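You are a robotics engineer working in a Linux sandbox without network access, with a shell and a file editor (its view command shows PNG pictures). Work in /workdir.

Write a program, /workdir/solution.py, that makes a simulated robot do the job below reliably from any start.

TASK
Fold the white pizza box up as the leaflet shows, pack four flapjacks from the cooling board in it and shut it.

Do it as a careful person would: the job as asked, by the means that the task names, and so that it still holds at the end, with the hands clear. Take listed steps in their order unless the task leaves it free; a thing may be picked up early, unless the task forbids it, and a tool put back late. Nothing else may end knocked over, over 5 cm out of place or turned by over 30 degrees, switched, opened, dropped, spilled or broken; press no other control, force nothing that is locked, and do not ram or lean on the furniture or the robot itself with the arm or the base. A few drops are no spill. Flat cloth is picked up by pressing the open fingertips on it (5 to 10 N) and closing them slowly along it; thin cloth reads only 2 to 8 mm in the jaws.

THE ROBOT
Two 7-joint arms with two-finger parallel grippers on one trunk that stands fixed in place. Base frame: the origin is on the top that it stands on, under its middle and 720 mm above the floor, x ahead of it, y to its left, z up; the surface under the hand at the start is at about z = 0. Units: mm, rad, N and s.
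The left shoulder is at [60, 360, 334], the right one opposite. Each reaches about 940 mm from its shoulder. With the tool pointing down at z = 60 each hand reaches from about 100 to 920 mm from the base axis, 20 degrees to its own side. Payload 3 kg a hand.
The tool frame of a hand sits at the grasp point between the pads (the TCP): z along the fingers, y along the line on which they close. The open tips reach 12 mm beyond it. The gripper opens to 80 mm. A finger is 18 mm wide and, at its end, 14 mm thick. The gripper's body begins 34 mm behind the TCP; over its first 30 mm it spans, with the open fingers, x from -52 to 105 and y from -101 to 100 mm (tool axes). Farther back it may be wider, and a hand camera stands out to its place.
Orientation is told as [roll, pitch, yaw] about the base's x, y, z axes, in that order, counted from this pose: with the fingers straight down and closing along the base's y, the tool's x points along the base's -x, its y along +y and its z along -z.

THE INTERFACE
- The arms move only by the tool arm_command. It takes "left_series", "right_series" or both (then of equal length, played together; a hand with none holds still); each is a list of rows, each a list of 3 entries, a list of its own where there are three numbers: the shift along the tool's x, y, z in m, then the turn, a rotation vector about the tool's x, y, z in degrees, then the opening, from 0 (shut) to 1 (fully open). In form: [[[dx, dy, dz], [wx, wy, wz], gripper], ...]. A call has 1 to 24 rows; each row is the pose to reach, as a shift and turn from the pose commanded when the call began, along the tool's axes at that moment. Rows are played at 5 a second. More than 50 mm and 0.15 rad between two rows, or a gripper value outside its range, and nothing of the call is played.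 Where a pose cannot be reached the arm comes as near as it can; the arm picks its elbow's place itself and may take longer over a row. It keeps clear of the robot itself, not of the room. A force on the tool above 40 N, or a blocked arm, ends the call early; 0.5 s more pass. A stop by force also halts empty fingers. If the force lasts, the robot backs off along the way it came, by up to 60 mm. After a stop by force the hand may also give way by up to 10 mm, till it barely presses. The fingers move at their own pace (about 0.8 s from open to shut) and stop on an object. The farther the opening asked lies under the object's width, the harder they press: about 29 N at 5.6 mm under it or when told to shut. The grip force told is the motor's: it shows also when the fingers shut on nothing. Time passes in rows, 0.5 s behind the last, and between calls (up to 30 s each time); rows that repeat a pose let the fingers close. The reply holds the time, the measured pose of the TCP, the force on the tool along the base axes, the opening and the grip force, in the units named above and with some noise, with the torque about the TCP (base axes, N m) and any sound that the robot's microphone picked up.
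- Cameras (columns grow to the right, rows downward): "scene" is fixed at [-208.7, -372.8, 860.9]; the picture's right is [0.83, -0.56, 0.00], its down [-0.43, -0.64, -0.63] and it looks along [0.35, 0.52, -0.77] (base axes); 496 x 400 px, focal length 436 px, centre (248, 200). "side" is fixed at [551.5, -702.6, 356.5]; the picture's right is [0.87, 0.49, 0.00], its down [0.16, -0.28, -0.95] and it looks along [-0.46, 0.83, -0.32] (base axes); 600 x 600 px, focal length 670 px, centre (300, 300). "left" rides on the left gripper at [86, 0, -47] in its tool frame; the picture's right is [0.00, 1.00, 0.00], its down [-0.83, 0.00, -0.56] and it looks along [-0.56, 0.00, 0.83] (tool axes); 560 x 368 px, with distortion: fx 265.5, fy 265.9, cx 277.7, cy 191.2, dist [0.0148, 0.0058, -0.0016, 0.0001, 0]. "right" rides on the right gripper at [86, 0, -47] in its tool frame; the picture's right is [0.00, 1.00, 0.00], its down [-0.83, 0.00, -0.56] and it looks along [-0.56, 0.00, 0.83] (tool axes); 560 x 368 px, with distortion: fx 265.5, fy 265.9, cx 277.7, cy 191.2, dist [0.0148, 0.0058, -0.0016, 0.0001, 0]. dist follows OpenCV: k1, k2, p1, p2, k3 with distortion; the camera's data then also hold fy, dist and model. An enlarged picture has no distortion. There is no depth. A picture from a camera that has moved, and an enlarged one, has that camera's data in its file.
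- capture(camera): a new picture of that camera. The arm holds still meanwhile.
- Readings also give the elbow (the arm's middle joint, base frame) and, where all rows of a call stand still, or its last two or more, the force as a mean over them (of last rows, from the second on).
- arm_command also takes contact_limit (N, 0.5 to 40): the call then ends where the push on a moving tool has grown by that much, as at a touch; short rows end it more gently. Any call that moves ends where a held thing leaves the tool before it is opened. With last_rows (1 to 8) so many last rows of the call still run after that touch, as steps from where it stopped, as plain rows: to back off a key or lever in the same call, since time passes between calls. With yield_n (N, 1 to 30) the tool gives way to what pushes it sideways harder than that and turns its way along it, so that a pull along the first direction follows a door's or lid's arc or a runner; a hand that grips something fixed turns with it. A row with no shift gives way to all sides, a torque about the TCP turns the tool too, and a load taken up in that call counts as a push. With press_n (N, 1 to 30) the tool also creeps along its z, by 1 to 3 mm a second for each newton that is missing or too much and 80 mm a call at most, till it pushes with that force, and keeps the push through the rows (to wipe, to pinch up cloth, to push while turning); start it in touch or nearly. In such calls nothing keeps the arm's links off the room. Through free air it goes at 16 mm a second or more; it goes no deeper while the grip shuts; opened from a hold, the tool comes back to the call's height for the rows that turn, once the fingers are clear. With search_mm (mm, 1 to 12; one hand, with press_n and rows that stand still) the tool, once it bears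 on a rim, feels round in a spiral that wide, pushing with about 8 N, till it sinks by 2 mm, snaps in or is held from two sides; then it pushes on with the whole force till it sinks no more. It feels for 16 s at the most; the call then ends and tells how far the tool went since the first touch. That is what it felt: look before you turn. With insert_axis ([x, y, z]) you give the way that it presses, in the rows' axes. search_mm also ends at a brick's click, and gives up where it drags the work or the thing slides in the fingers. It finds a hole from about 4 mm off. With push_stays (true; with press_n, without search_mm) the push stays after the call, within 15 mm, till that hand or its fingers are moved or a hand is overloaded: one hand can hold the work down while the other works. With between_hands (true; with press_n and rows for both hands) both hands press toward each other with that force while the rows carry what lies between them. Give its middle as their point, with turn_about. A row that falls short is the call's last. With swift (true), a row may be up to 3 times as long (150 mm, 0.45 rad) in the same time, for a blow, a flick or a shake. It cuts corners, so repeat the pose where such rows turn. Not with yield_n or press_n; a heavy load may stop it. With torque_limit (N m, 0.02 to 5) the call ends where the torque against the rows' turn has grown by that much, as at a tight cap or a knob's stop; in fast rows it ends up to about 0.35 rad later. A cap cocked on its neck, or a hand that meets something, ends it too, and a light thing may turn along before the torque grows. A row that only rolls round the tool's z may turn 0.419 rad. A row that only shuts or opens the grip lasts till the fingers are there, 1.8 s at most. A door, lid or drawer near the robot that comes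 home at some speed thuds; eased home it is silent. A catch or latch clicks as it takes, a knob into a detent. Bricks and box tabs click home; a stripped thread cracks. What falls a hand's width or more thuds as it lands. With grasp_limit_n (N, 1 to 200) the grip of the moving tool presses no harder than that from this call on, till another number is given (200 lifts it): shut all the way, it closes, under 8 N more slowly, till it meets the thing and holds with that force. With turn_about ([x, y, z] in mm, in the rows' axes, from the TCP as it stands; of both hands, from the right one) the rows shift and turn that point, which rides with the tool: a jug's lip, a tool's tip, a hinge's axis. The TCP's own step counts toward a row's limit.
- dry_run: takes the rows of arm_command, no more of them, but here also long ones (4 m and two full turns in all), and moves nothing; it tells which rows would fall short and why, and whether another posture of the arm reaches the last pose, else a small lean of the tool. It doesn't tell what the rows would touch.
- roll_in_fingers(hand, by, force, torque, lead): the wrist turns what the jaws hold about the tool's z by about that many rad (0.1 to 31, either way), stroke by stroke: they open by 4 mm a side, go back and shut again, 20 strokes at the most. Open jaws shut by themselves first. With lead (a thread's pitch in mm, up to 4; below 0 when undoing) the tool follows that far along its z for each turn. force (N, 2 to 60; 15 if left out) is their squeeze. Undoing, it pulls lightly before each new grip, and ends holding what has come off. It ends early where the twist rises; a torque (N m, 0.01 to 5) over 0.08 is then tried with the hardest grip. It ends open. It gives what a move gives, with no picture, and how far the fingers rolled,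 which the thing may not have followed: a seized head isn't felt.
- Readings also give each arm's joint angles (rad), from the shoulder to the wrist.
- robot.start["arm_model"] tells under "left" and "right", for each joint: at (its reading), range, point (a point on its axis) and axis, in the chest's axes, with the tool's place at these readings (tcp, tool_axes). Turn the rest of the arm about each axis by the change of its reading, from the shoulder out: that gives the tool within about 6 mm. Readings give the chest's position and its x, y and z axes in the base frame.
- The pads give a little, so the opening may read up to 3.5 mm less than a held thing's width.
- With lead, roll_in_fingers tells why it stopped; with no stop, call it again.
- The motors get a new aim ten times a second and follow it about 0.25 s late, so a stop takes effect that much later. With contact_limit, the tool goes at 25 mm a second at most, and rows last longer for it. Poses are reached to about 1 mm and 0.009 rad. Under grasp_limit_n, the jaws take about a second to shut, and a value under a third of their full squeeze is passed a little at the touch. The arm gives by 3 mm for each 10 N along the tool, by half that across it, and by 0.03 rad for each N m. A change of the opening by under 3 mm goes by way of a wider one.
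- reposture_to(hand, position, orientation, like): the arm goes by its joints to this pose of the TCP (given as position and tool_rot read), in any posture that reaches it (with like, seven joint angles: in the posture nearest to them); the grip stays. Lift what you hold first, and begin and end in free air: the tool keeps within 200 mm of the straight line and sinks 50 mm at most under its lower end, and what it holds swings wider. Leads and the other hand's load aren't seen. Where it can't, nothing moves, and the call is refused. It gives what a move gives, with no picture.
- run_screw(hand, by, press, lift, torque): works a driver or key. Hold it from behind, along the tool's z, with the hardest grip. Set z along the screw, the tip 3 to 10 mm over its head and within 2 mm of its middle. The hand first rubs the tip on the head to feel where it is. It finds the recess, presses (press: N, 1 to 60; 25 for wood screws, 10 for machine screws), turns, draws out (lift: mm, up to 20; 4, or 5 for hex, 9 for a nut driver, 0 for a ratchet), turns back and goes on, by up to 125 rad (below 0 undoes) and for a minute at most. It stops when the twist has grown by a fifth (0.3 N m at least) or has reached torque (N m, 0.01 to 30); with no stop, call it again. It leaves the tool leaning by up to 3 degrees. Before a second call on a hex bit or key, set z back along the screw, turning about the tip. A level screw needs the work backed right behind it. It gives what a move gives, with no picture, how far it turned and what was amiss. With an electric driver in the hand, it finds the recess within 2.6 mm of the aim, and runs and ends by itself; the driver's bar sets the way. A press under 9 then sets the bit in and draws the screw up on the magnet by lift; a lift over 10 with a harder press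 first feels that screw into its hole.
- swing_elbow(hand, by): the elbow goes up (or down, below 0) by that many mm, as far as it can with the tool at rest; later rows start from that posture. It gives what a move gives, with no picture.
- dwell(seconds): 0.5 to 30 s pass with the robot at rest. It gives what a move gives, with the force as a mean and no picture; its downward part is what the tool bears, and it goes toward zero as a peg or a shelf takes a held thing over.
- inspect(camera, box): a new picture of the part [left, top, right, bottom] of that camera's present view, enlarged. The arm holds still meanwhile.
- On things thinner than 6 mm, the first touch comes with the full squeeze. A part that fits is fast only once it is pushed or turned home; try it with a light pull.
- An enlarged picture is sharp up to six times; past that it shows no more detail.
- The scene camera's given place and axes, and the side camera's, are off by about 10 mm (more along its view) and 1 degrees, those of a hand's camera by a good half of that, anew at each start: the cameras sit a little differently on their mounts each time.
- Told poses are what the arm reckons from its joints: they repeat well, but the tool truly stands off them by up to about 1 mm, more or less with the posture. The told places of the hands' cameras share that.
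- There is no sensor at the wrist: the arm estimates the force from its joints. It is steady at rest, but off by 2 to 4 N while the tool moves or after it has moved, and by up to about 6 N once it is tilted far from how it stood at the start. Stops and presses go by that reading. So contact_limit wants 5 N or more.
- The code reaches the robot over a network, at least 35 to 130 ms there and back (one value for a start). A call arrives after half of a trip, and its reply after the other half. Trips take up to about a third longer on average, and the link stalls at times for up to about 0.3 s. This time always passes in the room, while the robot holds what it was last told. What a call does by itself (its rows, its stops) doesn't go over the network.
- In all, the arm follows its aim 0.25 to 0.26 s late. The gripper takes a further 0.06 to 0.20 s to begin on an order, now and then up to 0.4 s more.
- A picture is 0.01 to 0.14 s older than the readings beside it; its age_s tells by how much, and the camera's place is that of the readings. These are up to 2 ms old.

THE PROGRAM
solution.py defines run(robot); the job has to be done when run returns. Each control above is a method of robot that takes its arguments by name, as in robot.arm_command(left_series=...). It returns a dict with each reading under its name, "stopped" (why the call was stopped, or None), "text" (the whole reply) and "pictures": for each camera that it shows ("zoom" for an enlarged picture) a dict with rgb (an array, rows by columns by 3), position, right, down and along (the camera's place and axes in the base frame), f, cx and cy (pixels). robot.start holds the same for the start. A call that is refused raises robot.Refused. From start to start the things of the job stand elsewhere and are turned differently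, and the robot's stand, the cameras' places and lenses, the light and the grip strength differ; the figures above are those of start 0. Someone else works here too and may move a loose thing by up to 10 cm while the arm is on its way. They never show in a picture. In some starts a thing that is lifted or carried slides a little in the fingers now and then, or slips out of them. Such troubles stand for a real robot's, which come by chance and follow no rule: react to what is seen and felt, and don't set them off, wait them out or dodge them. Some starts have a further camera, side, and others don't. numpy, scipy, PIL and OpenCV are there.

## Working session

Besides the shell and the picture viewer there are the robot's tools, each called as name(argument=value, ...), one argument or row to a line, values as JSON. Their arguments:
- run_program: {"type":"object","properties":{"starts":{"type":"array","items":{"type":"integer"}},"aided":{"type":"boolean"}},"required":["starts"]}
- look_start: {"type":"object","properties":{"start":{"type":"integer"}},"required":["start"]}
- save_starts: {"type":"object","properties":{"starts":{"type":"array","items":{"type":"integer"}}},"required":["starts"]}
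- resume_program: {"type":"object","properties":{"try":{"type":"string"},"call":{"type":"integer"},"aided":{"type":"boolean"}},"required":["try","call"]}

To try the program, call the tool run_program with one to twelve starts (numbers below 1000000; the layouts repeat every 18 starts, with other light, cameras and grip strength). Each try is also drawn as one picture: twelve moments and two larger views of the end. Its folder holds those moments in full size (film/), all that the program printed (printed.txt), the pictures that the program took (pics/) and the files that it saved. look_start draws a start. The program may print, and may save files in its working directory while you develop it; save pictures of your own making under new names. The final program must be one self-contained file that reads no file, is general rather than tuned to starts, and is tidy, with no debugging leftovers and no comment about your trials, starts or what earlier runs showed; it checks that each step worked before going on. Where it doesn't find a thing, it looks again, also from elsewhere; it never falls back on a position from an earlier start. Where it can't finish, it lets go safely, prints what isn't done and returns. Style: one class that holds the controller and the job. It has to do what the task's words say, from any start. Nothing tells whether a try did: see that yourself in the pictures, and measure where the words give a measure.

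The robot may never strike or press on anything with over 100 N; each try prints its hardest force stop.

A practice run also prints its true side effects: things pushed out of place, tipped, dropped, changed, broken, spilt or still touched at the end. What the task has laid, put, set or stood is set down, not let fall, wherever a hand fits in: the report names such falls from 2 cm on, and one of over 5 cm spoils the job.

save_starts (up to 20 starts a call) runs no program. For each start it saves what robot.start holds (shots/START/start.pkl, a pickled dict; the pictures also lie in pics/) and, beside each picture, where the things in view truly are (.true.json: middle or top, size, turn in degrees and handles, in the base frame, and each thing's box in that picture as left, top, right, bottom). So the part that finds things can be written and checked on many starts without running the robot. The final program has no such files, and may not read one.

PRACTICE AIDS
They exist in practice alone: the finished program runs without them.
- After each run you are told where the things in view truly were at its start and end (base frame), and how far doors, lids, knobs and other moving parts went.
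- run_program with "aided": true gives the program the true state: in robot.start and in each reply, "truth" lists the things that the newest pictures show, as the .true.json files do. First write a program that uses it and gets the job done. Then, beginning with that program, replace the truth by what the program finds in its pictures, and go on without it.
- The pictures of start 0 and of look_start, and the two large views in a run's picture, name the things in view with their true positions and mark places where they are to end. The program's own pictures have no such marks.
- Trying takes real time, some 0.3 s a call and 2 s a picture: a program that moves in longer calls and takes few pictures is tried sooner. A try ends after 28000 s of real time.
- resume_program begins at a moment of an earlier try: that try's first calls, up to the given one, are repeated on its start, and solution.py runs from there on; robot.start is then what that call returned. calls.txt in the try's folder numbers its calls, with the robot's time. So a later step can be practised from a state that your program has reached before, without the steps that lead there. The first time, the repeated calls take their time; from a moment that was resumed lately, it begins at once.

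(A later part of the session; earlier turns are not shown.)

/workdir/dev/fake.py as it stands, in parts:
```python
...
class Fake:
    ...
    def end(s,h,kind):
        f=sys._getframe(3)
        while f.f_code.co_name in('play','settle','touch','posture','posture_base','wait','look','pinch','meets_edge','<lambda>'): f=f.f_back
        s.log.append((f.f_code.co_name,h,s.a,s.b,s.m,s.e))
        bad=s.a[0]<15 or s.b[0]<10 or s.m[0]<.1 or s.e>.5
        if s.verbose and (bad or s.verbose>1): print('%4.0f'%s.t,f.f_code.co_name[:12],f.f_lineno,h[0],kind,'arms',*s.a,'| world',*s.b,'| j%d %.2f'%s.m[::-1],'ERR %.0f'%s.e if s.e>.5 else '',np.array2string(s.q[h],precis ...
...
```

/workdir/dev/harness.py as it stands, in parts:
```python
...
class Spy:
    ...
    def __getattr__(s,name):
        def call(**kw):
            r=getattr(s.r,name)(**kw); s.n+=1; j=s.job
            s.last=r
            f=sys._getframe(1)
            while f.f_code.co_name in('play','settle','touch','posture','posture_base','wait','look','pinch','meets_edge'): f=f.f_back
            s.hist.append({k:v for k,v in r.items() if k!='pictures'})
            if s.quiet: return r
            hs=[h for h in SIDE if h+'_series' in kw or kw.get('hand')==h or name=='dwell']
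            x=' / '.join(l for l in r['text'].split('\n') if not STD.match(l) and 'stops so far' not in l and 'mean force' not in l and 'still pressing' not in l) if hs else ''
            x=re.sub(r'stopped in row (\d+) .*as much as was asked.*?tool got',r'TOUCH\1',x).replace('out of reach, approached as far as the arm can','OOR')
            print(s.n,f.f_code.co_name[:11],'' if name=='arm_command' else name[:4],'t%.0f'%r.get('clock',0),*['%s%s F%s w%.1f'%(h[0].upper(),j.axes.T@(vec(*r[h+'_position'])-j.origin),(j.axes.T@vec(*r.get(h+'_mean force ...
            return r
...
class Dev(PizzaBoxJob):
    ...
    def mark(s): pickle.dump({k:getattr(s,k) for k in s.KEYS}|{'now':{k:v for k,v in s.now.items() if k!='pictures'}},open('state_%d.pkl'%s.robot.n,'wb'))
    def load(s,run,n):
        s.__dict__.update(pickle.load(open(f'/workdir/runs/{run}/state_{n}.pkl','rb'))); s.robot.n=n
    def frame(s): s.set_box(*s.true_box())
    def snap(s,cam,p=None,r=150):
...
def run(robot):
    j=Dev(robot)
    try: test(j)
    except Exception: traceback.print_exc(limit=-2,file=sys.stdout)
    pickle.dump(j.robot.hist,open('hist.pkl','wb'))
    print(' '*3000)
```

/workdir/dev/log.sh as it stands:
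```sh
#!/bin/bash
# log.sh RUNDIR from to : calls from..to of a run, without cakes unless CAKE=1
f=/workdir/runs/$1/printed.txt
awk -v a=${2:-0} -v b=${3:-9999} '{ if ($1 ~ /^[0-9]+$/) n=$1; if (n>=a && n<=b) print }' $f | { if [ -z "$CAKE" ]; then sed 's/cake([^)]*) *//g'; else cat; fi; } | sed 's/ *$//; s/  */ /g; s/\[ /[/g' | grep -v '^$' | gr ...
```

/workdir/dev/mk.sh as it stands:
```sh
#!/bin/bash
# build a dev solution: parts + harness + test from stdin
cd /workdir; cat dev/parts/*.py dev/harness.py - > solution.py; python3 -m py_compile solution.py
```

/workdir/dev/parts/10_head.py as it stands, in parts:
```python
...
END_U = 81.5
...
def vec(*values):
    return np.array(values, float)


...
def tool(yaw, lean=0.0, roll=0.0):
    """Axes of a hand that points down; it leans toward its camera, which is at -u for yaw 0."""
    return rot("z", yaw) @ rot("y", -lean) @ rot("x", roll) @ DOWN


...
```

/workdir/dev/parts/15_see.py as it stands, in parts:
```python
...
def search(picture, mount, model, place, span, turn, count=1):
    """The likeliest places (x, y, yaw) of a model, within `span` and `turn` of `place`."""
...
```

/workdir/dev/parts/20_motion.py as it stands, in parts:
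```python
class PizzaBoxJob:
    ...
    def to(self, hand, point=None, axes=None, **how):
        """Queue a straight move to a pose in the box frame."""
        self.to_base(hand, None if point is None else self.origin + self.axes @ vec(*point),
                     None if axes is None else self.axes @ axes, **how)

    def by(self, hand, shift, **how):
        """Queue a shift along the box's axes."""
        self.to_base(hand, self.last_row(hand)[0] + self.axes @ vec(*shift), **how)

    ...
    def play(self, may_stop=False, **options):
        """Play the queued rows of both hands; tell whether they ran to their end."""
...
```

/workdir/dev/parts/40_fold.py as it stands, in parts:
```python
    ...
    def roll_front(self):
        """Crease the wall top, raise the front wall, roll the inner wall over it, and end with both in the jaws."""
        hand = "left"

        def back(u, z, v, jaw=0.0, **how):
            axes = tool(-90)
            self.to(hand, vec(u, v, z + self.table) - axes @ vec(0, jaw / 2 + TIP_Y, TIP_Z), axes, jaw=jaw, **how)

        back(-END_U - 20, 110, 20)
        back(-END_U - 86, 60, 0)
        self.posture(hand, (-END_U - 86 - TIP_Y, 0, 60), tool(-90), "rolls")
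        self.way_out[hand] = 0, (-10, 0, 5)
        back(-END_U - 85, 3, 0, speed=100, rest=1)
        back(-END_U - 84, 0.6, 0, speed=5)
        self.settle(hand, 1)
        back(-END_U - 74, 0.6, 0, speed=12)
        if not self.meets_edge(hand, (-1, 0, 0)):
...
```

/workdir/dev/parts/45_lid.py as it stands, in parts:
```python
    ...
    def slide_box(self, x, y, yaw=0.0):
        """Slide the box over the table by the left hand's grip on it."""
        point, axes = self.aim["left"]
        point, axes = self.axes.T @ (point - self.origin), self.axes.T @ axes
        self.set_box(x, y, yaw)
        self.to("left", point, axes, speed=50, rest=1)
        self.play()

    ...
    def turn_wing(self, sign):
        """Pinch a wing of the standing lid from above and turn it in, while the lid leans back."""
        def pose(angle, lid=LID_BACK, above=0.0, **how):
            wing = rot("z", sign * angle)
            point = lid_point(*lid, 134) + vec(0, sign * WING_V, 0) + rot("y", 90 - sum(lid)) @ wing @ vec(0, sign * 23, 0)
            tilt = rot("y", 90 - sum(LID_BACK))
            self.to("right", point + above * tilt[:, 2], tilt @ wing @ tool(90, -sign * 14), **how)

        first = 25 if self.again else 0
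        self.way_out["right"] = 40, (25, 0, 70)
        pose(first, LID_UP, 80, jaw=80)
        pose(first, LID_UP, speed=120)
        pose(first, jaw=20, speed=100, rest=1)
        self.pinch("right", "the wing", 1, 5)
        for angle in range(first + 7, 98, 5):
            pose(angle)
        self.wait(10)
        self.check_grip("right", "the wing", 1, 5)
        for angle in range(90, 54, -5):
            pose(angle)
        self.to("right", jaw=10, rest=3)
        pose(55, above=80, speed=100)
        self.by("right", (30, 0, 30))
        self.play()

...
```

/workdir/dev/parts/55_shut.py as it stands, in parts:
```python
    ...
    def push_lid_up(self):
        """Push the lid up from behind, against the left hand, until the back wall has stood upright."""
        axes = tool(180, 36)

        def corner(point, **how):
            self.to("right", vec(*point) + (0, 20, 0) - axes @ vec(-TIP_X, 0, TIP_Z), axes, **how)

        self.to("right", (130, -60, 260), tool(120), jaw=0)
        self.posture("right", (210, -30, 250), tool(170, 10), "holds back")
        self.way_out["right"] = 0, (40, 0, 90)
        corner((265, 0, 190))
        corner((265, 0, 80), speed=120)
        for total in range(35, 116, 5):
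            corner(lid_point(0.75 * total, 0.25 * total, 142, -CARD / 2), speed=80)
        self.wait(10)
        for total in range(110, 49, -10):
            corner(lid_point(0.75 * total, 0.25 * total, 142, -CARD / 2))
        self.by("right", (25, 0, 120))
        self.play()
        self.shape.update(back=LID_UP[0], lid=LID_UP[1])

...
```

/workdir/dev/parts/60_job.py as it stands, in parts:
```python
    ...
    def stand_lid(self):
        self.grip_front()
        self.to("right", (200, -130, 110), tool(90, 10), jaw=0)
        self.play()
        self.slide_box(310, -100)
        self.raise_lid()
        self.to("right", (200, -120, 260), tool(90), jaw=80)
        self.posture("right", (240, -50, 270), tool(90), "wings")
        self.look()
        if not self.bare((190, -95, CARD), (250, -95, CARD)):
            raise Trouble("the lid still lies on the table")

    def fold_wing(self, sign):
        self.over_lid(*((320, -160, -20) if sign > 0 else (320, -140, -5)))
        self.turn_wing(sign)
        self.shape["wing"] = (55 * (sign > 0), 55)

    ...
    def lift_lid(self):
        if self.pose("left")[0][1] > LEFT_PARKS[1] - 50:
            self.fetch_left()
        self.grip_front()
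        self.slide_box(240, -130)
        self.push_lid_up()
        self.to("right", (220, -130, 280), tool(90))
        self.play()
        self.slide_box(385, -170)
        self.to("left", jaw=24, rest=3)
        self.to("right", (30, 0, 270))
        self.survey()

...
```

```bash
cd /workdir/dev; cat > ed.py <<'E'
import glob
def rep(a,b,n=1):
    fs=[f for f in sorted(glob.glob('/workdir/dev/parts/*.py')) if a in open(f).read()]
    c=sum(open(f).read().count(a) for f in fs); assert c==n,(a,c)
    for f in fs: s=open(f).read(); open(f,'w').write(s.replace(a,b))
def meth(name,text):
    import re
    for f in sorted(glob.glob('/workdir/dev/parts/*.py')):
        s=open(f).read(); m=re.search(r'^( *)def %s\(.*\n((\1 .*)?\n)*'%name,s,re.M)
        if m:
            old=m[0].rstrip('\n')+'\n'; e=m.start()+len(old)
            open(f,'w').write(s[:m.start()]+text.lstrip('\n')+(s[e:] if text else s[m.end():])); return
    raise KeyError(name)
E
python3 - <<'E'
from ed import *
rep("back(-END_U - 20, 110, 20)","back(-END_U - 55, 150, 70, speed=250)")
rep('(240, -50, 270), tool(90), "wings"','(205, -45, 275), tool(90), "wings"')
rep('(320, -160, -20) if sign > 0 else (320, -140, -5)','(300, -160, -20) if sign > 0 else (312, -132, -5)')
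rep('self.by("right", (30, 0, 30))','self.by("right", (10, 0, 30))')
rep("axes = tool(180, 36)","axes = tool(180, 32)")
rep("self.slide_box(240, -130)","self.slide_box(222, -135)")
rep('''        self.to("right", (30, 0, 270))
''','')
E
./mk.sh <<'E'
def test(j): j.run(0,15)
E
python3 fake.py 1 3 | cut -c1-150 | grep -v "STEP\|click\|find_\|draw_\|pick\|roll_front 6[345]"
```

```text
 121 fold_over 572 r  arms 14 left_bbox right_bbox | world 54 right_hand w_table | j4 0.26  [-0.19  0.43  0.4   2.72 -1.08 -0.01 -0.32]
 269 let_go 529 r  arms 8 left_hand right_bbox | world 78 right_cam w_table | j4 0.50  [-0.86  0.75  1.31  2.54 -0.83  0.87 -1.98]
 570 push_lid_up 900 r  arms 7 left_l5c right_hand | world 99   | j4 0.35  [-1.12  0.74  1.72  2.69 -0.38  1.08 -2.06]
time 598
```

```bash
cd /workdir/dev; python3 - <<'E'
from ed import *
rep("vec(*point) + (0, 20, 0) - axes","vec(*point) + (0, -15, 0) - axes")
E
./mk.sh <<'E'
def test(j): j.run(0,15); j.mark()
E
python3 fake.py 1 3 | cut -c1-150 | grep  "push_lid"
```

```text
(no output)
```

run_program(
  starts=[3,14],
  aided=true,
)

```text
start 3: the program ran to its end; ended at 633 s after 285 calls; force stops 4, the hardest at 40 N; side effects: none; picture: runs/080_start3/film.png
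truly, at the start (base frame, mm): white pizza box middle [136.0, -126.0, 2.0], turned -88.0 degrees; flapjack middle [48.0, 226.0, 19.0], turned -84.0 degrees; white pizza box inside top [137.0, -126.0, 3.0], turned -88.0 degrees; flapjack middle [152.0, 134.0, 19.0], turned -83.0 degrees; flapjack middle [48.0, 134.0, 19.0], turned -87.0 degrees; flapjack middle [152.0, 226.0, 19.0], turned -91.0 degrees; leaflet middle [400.0, 313.0, 133.0], turned -87.0 degrees; white pizza box lid flap middle [423.0, -118.0, 2.0], turned to 0.0 degrees (shut 90.0, open 0.0); white pizza box left lid wing middle [332.0, -34.0, 2.0], turned to 0.0 degrees (shut 90.0, open 0.0); white pizza box lid middle [332.0, -121.0, 2.0], turned to 0.0 degrees (shut 90.0, open 0.0)
truly, at the end (base frame, mm): white pizza box middle [329.0, -109.0, 2.0], turned -90.0 degrees; flapjack middle [295.0, -136.0, 14.0], turned -90.0 degrees; white pizza box inside top [331.0, -109.0, 3.0], turned -90.0 degrees; flapjack middle [294.0, -83.0, 14.0], turned -90.0 degrees; flapjack middle [366.0, -136.0, 14.0], turned -90.0 degrees; flapjack middle [367.0, -84.0, 14.0], turned -90.0 degrees; white pizza box left front ear middle [251.0, -56.0, 21.0], turned to 89.5 degrees (shut 90.0, open 0.0); white pizza box wall top middle [251.0, -109.0, 40.0], turned to 84.1 degrees (shut 90.0, open 0.0); white pizza box inner wall middle [255.0, -109.0, 22.0], turned to 94.8 degrees (shut 90.0, open 0.0); white pizza box front wall middle [247.0, -109.0, 21.0], turned to 89.2 degrees (shut 90.0, open 0.0); white pizza box left side middle [330.0, -32.0, 21.0], turned to 89.3 degrees (shut 90.0, open 0.0); white pizza box right front ear middle [251.0, -162.0, 21.0], turned to 89.5 degrees (shut 90.0, open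 0.0); white pizza box right side middle [329.0, -186.0, 21.0], turned to 88.5 degrees (shut 90.0, open 0.0); white pizza box left back ear middle [411.0, -54.0, 21.0], turned to 82.1 degrees (shut 90.0, open 0.0); white pizza box back wall middle [428.0, -109.0, 11.0], turned to 29.1 degrees (shut 90.0, open 0.0); white pizza box right back ear middle [411.0, -165.0, 21.0], turned to 80.8 degrees (shut 90.0, open 0.0)
truly, parts that move: white pizza box lid flap turns from 90 (shut) to 0 (open) degrees: 0 at the start, 0 to 105.3 on the way, 61.1 at the end; white pizza box left lid wing turns from 90 (shut) to 0 (open) degrees: 0 at the start, 0 to 96.7 on the way, 55 at the end; white pizza box lid turns from 90 (shut) to 0 (open) degrees: 0 at the start, -0.5 to 23.8 on the way, 8.2 at the end; white pizza box back wall turns from 90 (shut) to 0 (open) degrees: -0 at the start, -0.7 to 44.4 on the way, 29.1 at the end; white pizza box left back ear turns from 90 (shut) to 0 (open) degrees: 0 at the start, -36.9 to 152.8 on the way, 82.1 at the end; white pizza box right lid wing turns from 90 (shut) to 0 (open) degrees: 0 at the start, -0.4 to 95.5 on the way, 54.5 at the end; white pizza box right back ear turns from 90 (shut) to 0 (open) degrees: 0 at the start, -52.7 to 147.5 on the way, 80.8 at the end; white pizza box left side turns from 90 (shut) to 0 (open) degrees: 0 at the start, -0.1 to 148.3 on the way, 89.3 at the end

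start 14: the program ran to its end; ended at 605 s after 270 calls; force stops 1, the hardest at 40 N; side effects: none; picture: runs/080_start14/film.png
truly, at the start (base frame, mm): white pizza box middle [148.0, -130.0, 2.0], turned -84.0 degrees; flapjack middle [98.0, 226.0, 19.0], turned -84.0 degrees; white pizza box inside top [150.0, -129.0, 3.0], turned -84.0 degrees; flapjack middle [202.0, 134.0, 19.0], turned -83.0 degrees; flapjack middle [98.0, 134.0, 19.0], turned -87.0 degrees; flapjack middle [202.0, 226.0, 19.0], turned -91.0 degrees; leaflet middle [466.0, 284.0, 133.0], turned -88.0 degrees; white pizza box lid flap middle [434.0, -99.0, 2.0], turned to 0.0 degrees (shut 90.0, open 0.0); white pizza box left lid wing middle [337.0, -22.0, 2.0], turned to 0.0 degrees (shut 90.0, open 0.0); white pizza box lid middle [343.0, -108.0, 2.0], turned to 0.0 degrees (shut 90.0, open 0.0)
truly, at the end (base frame, mm): white pizza box middle [386.0, -175.0, 2.0], turned -91.0 degrees; flapjack middle [349.0, -202.0, 14.0], turned -92.0 degrees; white pizza box inside top [387.0, -175.0, 3.0], turned -91.0 degrees; flapjack middle [348.0, -147.0, 13.0], turned -92.0 degrees; flapjack middle [420.0, -203.0, 14.0], turned -92.0 degrees; flapjack middle [421.0, -151.0, 14.0], turned -92.0 degrees; white pizza box left lid wing middle [531.0, -98.0, 101.0], turned to 56.5 degrees (shut 90.0, open 0.0); white pizza box lid middle [538.0, -179.0, 92.0], turned to 10.0 degrees (shut 90.0, open 0.0); white pizza box lid flap middle [574.0, -179.0, 168.0], turned to 61.4 degrees (shut 90.0, open 0.0); white pizza box wall top middle [307.0, -173.0, 40.0], turned to 85.2 degrees (shut 90.0, open 0.0); white pizza box left side middle [388.0, -98.0, 21.0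], turned to 89.4 degrees (shut 90.0, open 0.0); white pizza box left back ear middle [467.0, -122.0, 21.0], turned to 85.3 degrees (shut 90.0, open 0.0); white pizza box right lid wing middle [527.0, -258.0, 100.0], turned to 55.2 degrees (shut 90.0, open 0.0); white pizza box inner wall middle [311.0, -173.0, 21.0], turned to 93.7 degrees (shut 90.0, open 0.0); white pizza box left front ear middle [309.0, -120.0, 21.0], turned to 89.5 degrees (shut 90.0, open 0.0); white pizza box front wall middle [304.0, -173.0, 21.0], turned to 89.2 degrees (shut 90.0, open 0.0)
truly, parts that move: white pizza box lid flap turns from 90 (shut) to 0 (open) degrees: 0 at the start, 0 to 105.2 on the way, 61.4 at the end; white pizza box left lid wing turns from 90 (shut) to 0 (open) degrees: 0 at the start, 0 to 97.1 on the way, 56.5 at the end; white pizza box lid turns from 90 (shut) to 0 (open) degrees: 0 at the start, -0.5 to 24.8 on the way, 10 at the end; white pizza box back wall turns from 90 (shut) to 0 (open) degrees: -0 at the start, -0.6 to 45.7 on the way, 45.4 at the end; white pizza box right lid wing turns from 90 (shut) to 0 (open) degrees: 0 at the start, -0.7 to 95.2 on the way, 55.2 at the end; white pizza box left back ear turns from 90 (shut) to 0 (open) degrees: 0 at the start, -41.4 to 151.8 on the way, 85.3 at the end; white pizza box right back ear turns from 90 (shut) to 0 (open) degrees: 0 at the start, -48.7 to 150.1 on the way, 85 at the end; white pizza box left side turns from 90 (shut) to 0 (open) degrees: 0 at the start, -0.1 to 149.4 on the way, 89.4 at the end
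```

```bash
cd /workdir; cat > dev/sum.sh <<'E'
#!/bin/bash
# sum.sh RUN : surveys, troubles and the lines before them
sed 's/cake([^)]*) *//g; s/ *$//; s/  */ /g; s/\[ /[/g; s/(the readings are.*//; s/the force on the tool passed its limit at//' /workdir/runs/$1/printed.txt | awk -v B=${B:-2} -v V=${V:-1} '
/^[0-9]+ /{ if ($0 !~ /capt/) {h[n++%B]=$0}; next }
/^STEP/{ if (V>1) print; next }
/^ (survey|cakes)/{ if (V>0) print; next }
/./{ for(i=0;i<B;i++) if (h[(n+i)%B]!="") print "   > " h[(n+i)%B]; delete h; print }' | cut -c1-${W:-200}
E
chmod +x dev/sum.sh; dev/sum.sh 080_start3; echo; V=2 dev/sum.sh 080_start14
```

```text
 survey at [322.3 -112.4 0.3] moved [2.3 -0.4 0.3] share 0.96 err [0.3 0.6 -0.3]
 survey at [321.8 -113.1 0.8] moved [-0.5 -0.7 0.5] share 0.89 err [0.8 -0.1 0.2]
   > 47 fold_over t110 R[49.8 -121.5 15.4] F[-1 -8 4] w0.0 rs=23
   > 48 fold_over t112 R[49.8 -109.1 32.9] F[1 -4 1] w0.0 BOX(322,-107,4 y1 t2) rs=37 stopped in row 7 (left hand):  40 N 
fold the right side up: the right hand was held up: stopped in row 7 (left hand):  40 N 
 survey at [322.5 -106.1 1.1] moved [0.7 7. 0.4] share 0.85 err [0.5 0.9 -0. ]
 survey at [323. -106.2 1.1] moved [0.5 -0.1 -0. ] share 0.80 err [-0. 1.8 -0.6]
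 survey at [323.4 -107.1 1.2] moved [0.5 -0.9 0. ] share 0.96 err [0.4 0.9 0. ]
 survey at [329.6 -108.6 -0.3] moved [-0.4 1.4 -0.3] share 0.92 err [0.6 0.4 -0.3]
 cakes [152.6 134.8 8. 7.4] [48.6 134.7 8. 3.1] [152.7 226.4 8. -0.5] [48.5 227. 8. 6.1]
 cakes [152.7 134.5 8. 7.3]
 survey at [329.6 -108.8 -0.2] moved [-0. -0.2 0. ] share 0.92 err [0.6 0.2 -0.2]
 cakes [-34.1 -27.1 0.8]
 cakes [48.8 134.6 8. 3. ] [152.9 226.2 8. -0.7] [48.7 226.8 8. 6.2]
 cakes [152.6 226.8 8. -0.5]
 survey at [329.8 -108.7 -0.2] moved [0.2 0.1 -0. ] share 0.92 err [0.8 0.3 -0.2]
 cakes [-34.8 26.3 0. ] [-34.2 -26.8 1.1]
 cakes [48.4 134.7 8. 3.1] [48.4 226.9 8. 6.1]
 cakes [48.6 135. 8. 3.6]
 survey at [329.9 -108.6 -0.2] moved [0. 0. 0.] share 0.91 err [0.9 0.4 -0.2]
 cakes [36.2 -26.4 0.1] [-34.9 26.3 -0.1] [-34.1 -27. 1.2]
 cakes [48.7 226.9 8. 6.1]
 cakes [48.5 227.6 8. 6.2]
 survey at [329.9 -108.8 -0.3] moved [0. -0.2 -0.1] share 0.92 err [0.9 0.2 -0.3]
 cakes [-34.8 26. 0.3] [-34. -27. 1.1] [36.5 25.2 1. ] [36.4 -25.9 -0.3]
   > 262 grip_front repo t597 L[-77.4 44.4 89.9] F[-1 0 1] w24.4
   > 263 grip_front t599 L[-77.6 43.5 35.4] F[0 1 4] w24.1 stopped in row 6 (left hand):  40 N 
lift the lid: the left hand was held up: stopped in row 6 (left hand):  40 N 
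 survey at [329.9 -109. -0.2] moved [0.1 -0.2 0. ] share 0.92 err [0.9 -0. -0.2]
   > 272 grip_front repo t612 L[-78.2 43.6 90.1] F[0 1 2] w24.4
   > 273 grip_front t614 L[-77.4 44.2 35.7] F[0 1 3] w24.1 stopped in row 6 (left hand):  40 N 
lift the lid: the left hand was held up: stopped in row 6 (left hand):  40 N 
 survey at [329.5 -108.8 -0.2] moved [-0.4 0.2 -0. ] share 0.92 err [0.5 0.2 -0.2]
   > 282 grip_front repo t627 L[-77.8 44. 89.6] F[0 -1 1] w24.4
   > 283 grip_front t629 L[-77.8 44.1 35.9] F[0 1 2] w24.1 stopped in row 6 (left hand):  40 N 
lift the lid: the left hand was held up: stopped in row 6 (left hand):  40 N 
   > 284 back_off t631 R[60. -110.6 240.6] F[1 -1 1] w79.8
   > 285 back_off t633 L[-77.7 44.1 56.2] F[0 -1 0] w24.4
Not done: lift the lid; shut the lid

STEP 0 lay the blank out after call 0
 survey at [321.3 -111.5 -0. ] moved [1.3 0.5 -0. ] share 0.96 err [-0.7 -0.5 -0. ]
STEP 1 fold the left side up after call 15
 survey at [320.9 -112.2 0.4] moved [-0.4 -0.7 0.5] share 0.89 err [-0.1 -1.2 -0.2]
STEP 2 fold the right side up after call 36
 survey at [322. -112.5 0.7] moved [1.1 -0.3 0.3] share 0.83 err [-1. 0.5 -0.4]
STEP 3 turn the ears in after call 56
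 survey at [322.7 -113.1 0.9] moved [0.7 -0.6 0.2] share 0.96 err [-0.3 -0.1 -0.2]
STEP 4 roll the front wall and click its tabs after call 86
STEP 5 stand the lid up after call 120
STEP 6 turn the right wing in after call 137
STEP 7 turn the left wing in after call 144
STEP 8 turn the flap in after call 151
STEP 9 set the box by the cooling board after call 158
 survey at [329. -108.5 -0.1] moved [-1. 1.5 -0.1] share 0.93 err [-1. -0.5 -0.1]
STEP 10 pack the first flapjack after call 166
 cakes [201.2 133.8 8. 6.9] [201.6 225.4 8. -0.9] [97.6 134.5 8. 3.3] [97.8 226.7 8. 5.6]
 cakes [202.3 134.2 8. 7.2]
 survey at [328.8 -108.5 -0.2] moved [-0.2 0. -0.1] share 0.93 err [-1.2 -0.5 -0.2]
 cakes [-35.4 -26.4 0.5]
STEP 11 pack the second flapjack after call 185
 cakes [201.5 225.3 8. -0.8] [97.4 134.4 8. 3.3] [97.6 226.7 8. 5.9]
 cakes [202.4 226.1 8. -0.7]
 survey at [329.1 -108.8 -0.1] moved [0.3 -0.3 0.1] share 0.93 err [-0.9 -0.8 -0.1]
 cakes [-35.3 27.6 0.2] [-35.4 -25.7 0.8]
STEP 12 pack the third flapjack after call 204
 cakes [97.6 134.4 8. 3. ] [97.8 226.7 8. 5.7]
 cakes [98.3 134.3 8. 3.4]
 survey at [329. -108.4 -0.2] moved [-0.1 0.4 -0.1] share 0.93 err [-1. -0.4 -0.2]
 cakes [36.6 -27. 0.8] [-35.3 27.4 0.2] [-35.2 -25.9 1. ]
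STEP 13 pack the fourth flapjack after call 222
 cakes [97.6 226.7 8. 5.9]
 cakes [98.2 226.6 8. 6.2]
 survey at [328.9 -108.4 -0.2] moved [-0.1 -0.1 0. ] share 0.93 err [-1.1 -0.4 -0.2]
 cakes [-35.1 27.5 0.5] [36.6 26. 0.4] [-35.3 -25.7 0.2] [36.8 -26.6 0.5]
STEP 14 lift the lid after call 240
   > 245 grip_front repo t546 L[-78.1 43.8 89.9] F[-1 0 1] w24.5
   > 246 grip_front t548 L[-78.6 44.6 35.6] F[0 0 3] w24.5 stopped in row 6 (left hand):  40 N 
lift the lid: the left hand was held up: stopped in row 6 (left hand):  40 N 
 survey at [329. -108.4 -0.2] moved [0. 0. 0.1] share 0.93 err [-1. -0.4 -0.2]
 survey at [385.6 -175.6 -1.6] moved [0.6 -5.6 -1.6] share 0.93 err [-0.4 -0.6 -0.5]
```

```bash
cd /workdir/dev; grep STEP ../runs/080_start3/printed.txt | head -4; python3 - <<'E'
s=open('harness.py').read()
s=s.replace("or name=='dwell']","or name=='dwell' or (getattr(j,'both',0) and name!='capture')]")
s=s.replace("    def frame(s)","""    def play(s,may_stop=False,**o):
        k=getattr(s,'chunk',0); n=max(map(len,s.rows.values()))
        if not k or o or n<=k or sys._getframe(1).f_code.co_name not in s.slow: return super().play(may_stop,**o)
        R=s.rows
        for i in range(0,n,k):
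            s.rows={h:r[i:i+k] for h,r in R.items()}
            if not super().play(may_stop): return False
        return True
    def frame(s)""")
open('harness.py','w').write(s)
E
./mk.sh <<'E'
def test(j):
    j.load('080_start3',35); j.both=1; j.chunk=2; j.slow=('fold_over','wait'); j.run(2,3)
E
```

```text
STEP 0 lay the blank out after call 0
STEP 1 fold the left side up after call 15
STEP 2 fold the right side up after call 36
STEP 3 turn the ears in after call 74
```

```bash
cd /workdir; sed -i "s/'080_start3',35/'080_start3',36/" solution.py; dev/log.sh 080_start3 21 48 | cut -c1-150
```

```text
21 hold t44 R[21.6 -50. 16.4] F[-2 -6 25] w64.3
22 fold_over t46 L[-29.8 128.4 90.6] F[-2 1 2] w0.0
23 fold_over repo t48 L[-30.4 128.6 80.4] F[-1 -1 -1] w0.0
24 fold_over t50 L[-30.2 127.2 12.8] F[-2 2 2] w0.0
25 fold_over t52 L[-30.2 123.2 12.6] F[-2 17 8] w0.0
26 fold_over t55 L[-31.2 107.5 42.9] F[-4 17 12] w0.0 ls=51
27 fold_over t57 L[-30.3 119.9 15.1] F[-2 5 3] w0.0 ls=22
28 fold_over t63 L[-29.9 78.7 40.1] F[2 8 3] w0.0 ls=108
29 fold_over t66 L[-29.6 63.6 29.8] F[0 11 14] w0.0 lbe=-20 lfe=-20 ls=144
30 fold_over dwel t79 L[-29.5 62.3 28.2] F[-1 9 10] w0.0 R[21.8 -50.5 16.3] F[-1 -9 27] w64.3 lbe=-37 lfe=-37 ls=148
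31 fold_over t81 L[-30.1 104.9 62.3] F[1 0 2] w0.0 lbe=-18 lfe=-18 ls=88
32 let_go t82 R[22. -48.9 59.4] F[-2 0 0] w64.3
33 survey t84 L[-70.9 243. 260.3] F[0 0 0] w0.0
34 survey t88 R[9.9 25.6 204.2] F[0 0 2] w80.0
35 survey repo t89 R[9.6 24.9 204.7] F[0 0 1] w80.0
 survey at [321.8 -113.1 0.8] moved [-0.5 -0.7 0.5] share 0.89 err [0.8 -0.1 0.2]
STEP 2 fold the right side up after call 36
37 fold_right_ t92 R[69.5 -130.2 89.9] F[0 0 2] w80.0
38 hold t94 L[9.3 38.2 89.3] F[0 1 2] w64.3
39 hold repo t95 L[10. 37.7 80.4] F[-1 1 3] w64.3
40 hold t97 L[10.4 38. 16.7] F[1 1 5] w64.5
41 hold t99 L[10.5 37.2 15.9] F[-3 10 24] w64.5
42 fold_over t100 R[49.7 -129.2 90.1] F[0 -2 0] w0.0
43 fold_over repo t101 R[49.8 -128.7 80.4] F[0 -1 3] w0.0
44 fold_over t103 R[50. -127. 13.] F[0 -1 1] w0.0 BOX(321,-115,2 y1 t0)
45 fold_over t105 R[51.6 -123.2 12.9] F[2 -20 3] w0.0
46 fold_over t108 R[51.5 -108.3 43.2] F[0 -18 12] w0.0 BOX(322,-113,1 y1 t0) rs=51
47 fold_over t110 R[49.8 -121.5 15.4] F[-1 -8 4] w0.0 rs=23
48 fold_over t112 R[49.8 -109.1 32.9] F[1 -4 1] w0.0 BOX(322,-107,4 y1 t2) rs=37 stopped in row 7 (left hand): the force on the tool passed its limit 
fold the right side up: the right hand was held up: stopped in row 7 (left hand): the force on the tool passed its limit at 40 N (the readings are fro
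```

resume_program(
  try="080_start3",
  call=36,
  aided=true,
)

```text
start 3: the program ran to its end; ended at 160 s after 49 calls; force stops 0; side effects: none; picture: runs/081_start3/film.png
truly, at the start (base frame, mm): white pizza box middle [136.0, -126.0, 2.0], turned -88.0 degrees; flapjack middle [48.0, 226.0, 19.0], turned -84.0 degrees; white pizza box inside top [137.0, -126.0, 3.0], turned -88.0 degrees; flapjack middle [152.0, 134.0, 19.0], turned -83.0 degrees; flapjack middle [48.0, 134.0, 19.0], turned -87.0 degrees; flapjack middle [152.0, 226.0, 19.0], turned -91.0 degrees; leaflet middle [400.0, 313.0, 133.0], turned -87.0 degrees; white pizza box lid flap middle [423.0, -118.0, 2.0], turned to 0.0 degrees (shut 90.0, open 0.0); white pizza box left lid wing middle [332.0, -34.0, 2.0], turned to 0.0 degrees (shut 90.0, open 0.0); white pizza box lid middle [332.0, -121.0, 2.0], turned to 0.0 degrees (shut 90.0, open 0.0)
truly, at the end (base frame, mm): white pizza box middle [322.0, -115.0, 2.0], turned -89.0 degrees; flapjack middle [48.0, 226.0, 19.0], turned -84.0 degrees; white pizza box inside top [324.0, -115.0, 3.0], turned -89.0 degrees; flapjack middle [152.0, 134.0, 19.0], turned -83.0 degrees; flapjack middle [48.0, 134.0, 19.0], turned -87.0 degrees; flapjack middle [152.0, 226.0, 19.0], turned -91.0 degrees; white pizza box left side middle [321.0, -38.0, 21.0], turned to 88.3 degrees (shut 90.0, open 0.0); white pizza box right side middle [324.0, -191.0, 21.0], turned to 91.5 degrees (shut 90.0, open 0.0); white pizza box left back ear middle [419.0, -29.0, 20.0], turned to -18.1 degrees (shut 90.0, open 0.0); white pizza box left front ear middle [220.0, -33.0, 20.0], turned to -18.2 degrees (shut 90.0,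 open 0.0); white pizza box back wall middle [423.0, -113.0, 2.0], turned to 0.1 degrees (shut 90.0, open 0.0); white pizza box front wall middle [222.0, -117.0, 2.0], turned to 0.1 degrees (shut 90.0, open 0.0); white pizza box right back ear middle [421.0, -200.0, 21.0], turned to -30.1 degrees (shut 90.0, open 0.0); white pizza box right front ear middle [226.0, -205.0, 21.0], turned to -30.1 degrees (shut 90.0, open 0.0); white pizza box wall top middle [199.0, -117.0, 2.0], turned to -0.0 degrees (shut 90.0, open 0.0); white pizza box inner wall middle [177.0, -118.0, 2.0], turned to -0.0 degrees (shut 90.0, open 0.0)
truly, parts that move: white pizza box lid flap turns from 90 (shut) to 0 (open) degrees: 0 at the start, 0 to 0 on the way, 0 at the end; white pizza box left lid wing turns from 90 (shut) to 0 (open) degrees: 0 at the start, 0 to 0 on the way, 0 at the end; white pizza box lid turns from 90 (shut) to 0 (open) degrees: 0 at the start, -0.2 to 0 on the way, -0.2 at the end; white pizza box back wall turns from 90 (shut) to 0 (open) degrees: -0 at the start, -0 to 0.3 on the way, 0.1 at the end; white pizza box left back ear turns from 90 (shut) to 0 (open) degrees: 0 at the start, -36.9 to 0.2 on the way, -18.1 at the end; white pizza box right lid wing turns from 90 (shut) to 0 (open) degrees: 0 at the start, 0 to 0 on the way, 0 at the end; white pizza box right back ear turns from 90 (shut) to 0 (open) degrees: 0 at the start, -55.5 to 0.2 on the way, -30.1 at the end; white pizza box left side turns from 90 (shut) to 0 (open) degrees: 0 at the start, -0.1 to 148.3 on the way, 88.3 at the end
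```

```bash
cd /workdir; dev/log.sh 081_start3 40 100 | cut -c1-150 | sed 's/fold_over t[0-9]* //; s/ w[0-9.]*//g'
```

```text
40 hold t97 L[10.1 38. 16.5] F[1 0 4] R[69.8 -129.9 90.2] F[-1 0 2]
41 hold t99 L[10.4 37.2 16.1] F[-3 10 24] R[69.8 -129.9 90.4] F[-1 -1 2]
42 L[10.5 37. 16.1] F[-3 10 25] R[50. -129.4 90.1] F[0 -1 1]
43 fold_over repo t101 L[10.5 36.8 16.1] F[-3 10 25] R[50.1 -128.8 80.2] F[0 -1 3]
44 L[10.8 36.5 15.9] F[-4 12 28] R[50.2 -126.9 13.4] F[0 0 1] BOX(321,-115,1 y1 t0)
45 L[11.1 37. 15.9] F[-5 13 28] R[51.3 -123.7 12.7] F[2 -22 4]
46 L[11.1 37.1 16. ] F[-4 13 28] R[51.6 -122.6 21. ] F[3 -21 -1] rs=12
47 L[11.2 37.3 16. ] F[-3 14 26] R[51.5 -118.8 30.8] F[2 -22 3] rs=27
48 L[11.2 37.4 16. ] F[-4 14 27] R[51.6 -112.7 39.4] F[0 -23 12] rs=43
49 L[11.2 37.4 16. ] F[-4 12 26] R[51.3 -108. 43.4] F[0 -20 13] rs=52
50 L[11.2 37.5 16. ] F[-4 12 26] R[51.4 -107.9 43.5] F[0 -20 13] BOX(322,-113,1 y1 t0)
51 L[11.2 37.5 16. ] F[-4 12 27] R[51.4 -107.9 43.5] F[0 -20 13]
52 L[11.4 36.6 16. ] F[-3 11 25] R[50.1 -118.6 42.9] F[1 -1 1] rs=25
53 L[11.2 36.4 15.8] F[-3 10 24] R[50.1 -127.5 15.3] F[-1 -1 1] BOX(322,-115,1 y1 t0)
54 L[11.2 36.3 15.8] F[-3 11 24] R[50. -124.5 15.4] F[-1 -1 0]
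55 L[11.3 36.2 15.8] F[-2 10 27] R[49.7 -121.4 15.9] F[-2 -9 2]
56 L[11.3 36.2 15.8] F[-2 10 27] R[49.9 -117.6 22.7] F[1 -5 0] rs=37
57 L[11.3 36.1 15.8] F[-3 10 27] R[49.7 -108.8 31.7] F[-1 -6 -1] rs=56
58 L[11.3 36.1 15.8] F[-3 10 27] R[49.9 -107.9 34.9] F[0 -5 -2] rs=58
59 L[11.3 36.1 15.8] F[-3 10 27] R[49.8 -104.9 37.2] F[-1 -5 -2] rs=64
60 L[11.4 36. 15.8] F[-2 9 26] R[49.9 -101.2 38. ] F[-2 -6 1] rs=70
61 L[11.4 36. 15.8] F[-3 10 26] R[49.9 -97.9 38.9] F[-1 -6 1] rs=76
62 L[11.4 36. 15.8] F[-3 10 27] R[49.9 -94.2 39.7] F[-1 -7 -2] rs=82
63 L[11.4 36. 15.8] F[-3 9 26] R[49.9 -91.8 40.3] F[-1 -7 -2] rs=87
64 L[11.4 36. 15.8] F[-3 10 26] R[50.1 -88.1 40.7] F[0 -7 1] rs=94
65 L[11.4 35.9 15.8] F[-3 9 26] R[49.9 -85. 40.6] F[0 -7 1] rs=100
66 L[11.4 35.9 15.8] F[-3 10 27] R[49.9 -82.4 40.1] F[-1 -7 1] rs=106
67 L[11.5 35.9 15.8] F[-3 10 26] R[49.9 -79.1 39.7] F[-1 -6 1] rs=112
68 L[11.5 35.9 15.8] F[-3 9 26] R[49.8 -76.3 38.7] F[-2 -6 3] rs=118
69 L[11.5 35.9 15.8] F[-3 9 26] R[50. -73.5 37.6] F[-1 -6 3] rs=124
70 L[11.5 35.9 15.8] F[-3 10 26] R[50.1 -70.8 35.9] F[-1 -6 1] rs=130
71 L[11.5 36. 16.2] F[-3 9 25] R[50. -68.7 34.1] F[-1 -7 3] rbe=-1 rfe=-1 rs=135
72 L[11.5 36. 16.2] F[-3 9 26] R[50.2 -67.5 32.9] F[-1 -9 7] rbe=-7 rfe=-7 rs=138
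73 L[11.5 36. 16.2] F[-3 10 26] R[50.2 -66.2 31. ] F[-1 -12 8] rbe=-17 rfe=-17 rs=143
74 L[11.5 36. 16.2] F[-4 11 26] R[50. -64.7 29.4] F[-1 -12 12] rbe=-26 rfe=-27 rs=146
75 L[11.6 36. 16.2] F[-4 11 26] R[50.1 -63.9 28.5] F[-2 -13 13] rbe=-35 rfe=-35 rs=149
76 fold_over dwel t148 L[11.7 35.9 16.2] F[-3 10 26] R[50.2 -63. 27. ] F[-2 -10 6] rbe=-56 rfe=-56 rs=153
77 L[11.7 35.9 16.2] F[-4 10 25] R[49.7 -70.8 36.4] F[-1 -3 0] rbe=-30 rfe=-30 rs=130
78 L[11.7 35.8 16.2] F[-2 9 25] R[49.9 -83.6 44.2] F[-1 0 0] rs=103
79 L[11.7 35.7 16.2] F[-1 8 26] R[49.7 -97.3 55. ] F[-1 -1 0] rs=92
80 L[11.7 35.6 16.2] F[-1 7 26] R[49.8 -104.6 61.8] F[0 0 2]
81 let_go t153 L[9.8 36.2 75.6] F[-2 0 0] R[50.1 -104.7 62. ] F[0 -1 2]
82 survey t156 L[-67.5 244.1 260.5] F[-1 2 1] R[50.1 -104.9 62. ] F[0 0 1]
83 survey t159 L[-67.5 243.9 260.5] F[1 1 0] R[10.4 24.6 204.7] F[-1 -2 2]
84 survey repo t160 L[-67.5 243.9 260.5] F[1 0 0] R[10.5 24.6 205. ] F[-1 -3 2]
 survey at [322.5 -113.4 0.8] moved [0.7 -0.3 0. ] share 0.80 err [0.5 1.6 -0.4]
```

```bash
cd /workdir/dev; ls; wc -l [0-9]*.py; cat 10_head.py 20_motion.py
```

```text
base.py
brief.sh
chk.py
clr.py
ed.py
fake.py
harness.py
hj.py
kin.py
last.sh
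log.sh
looks.py
mk.sh
mont.py
mounts.pkl
parts
parts_v1
parts_v2
rep.py
s.py
scan.py
see.py
state_236.pkl
sum.sh
vis.pywc: '[0-9]*.py': No such file or directory
cat: 10_head.py: No such file or directory
cat: 20_motion.py: No such file or directory
```

```bash
cd /workdir/dev; cat 15_see.py 30_look.py
```

```text
cat: 15_see.py: No such file or directory
cat: 30_look.py: No such file or directory
```

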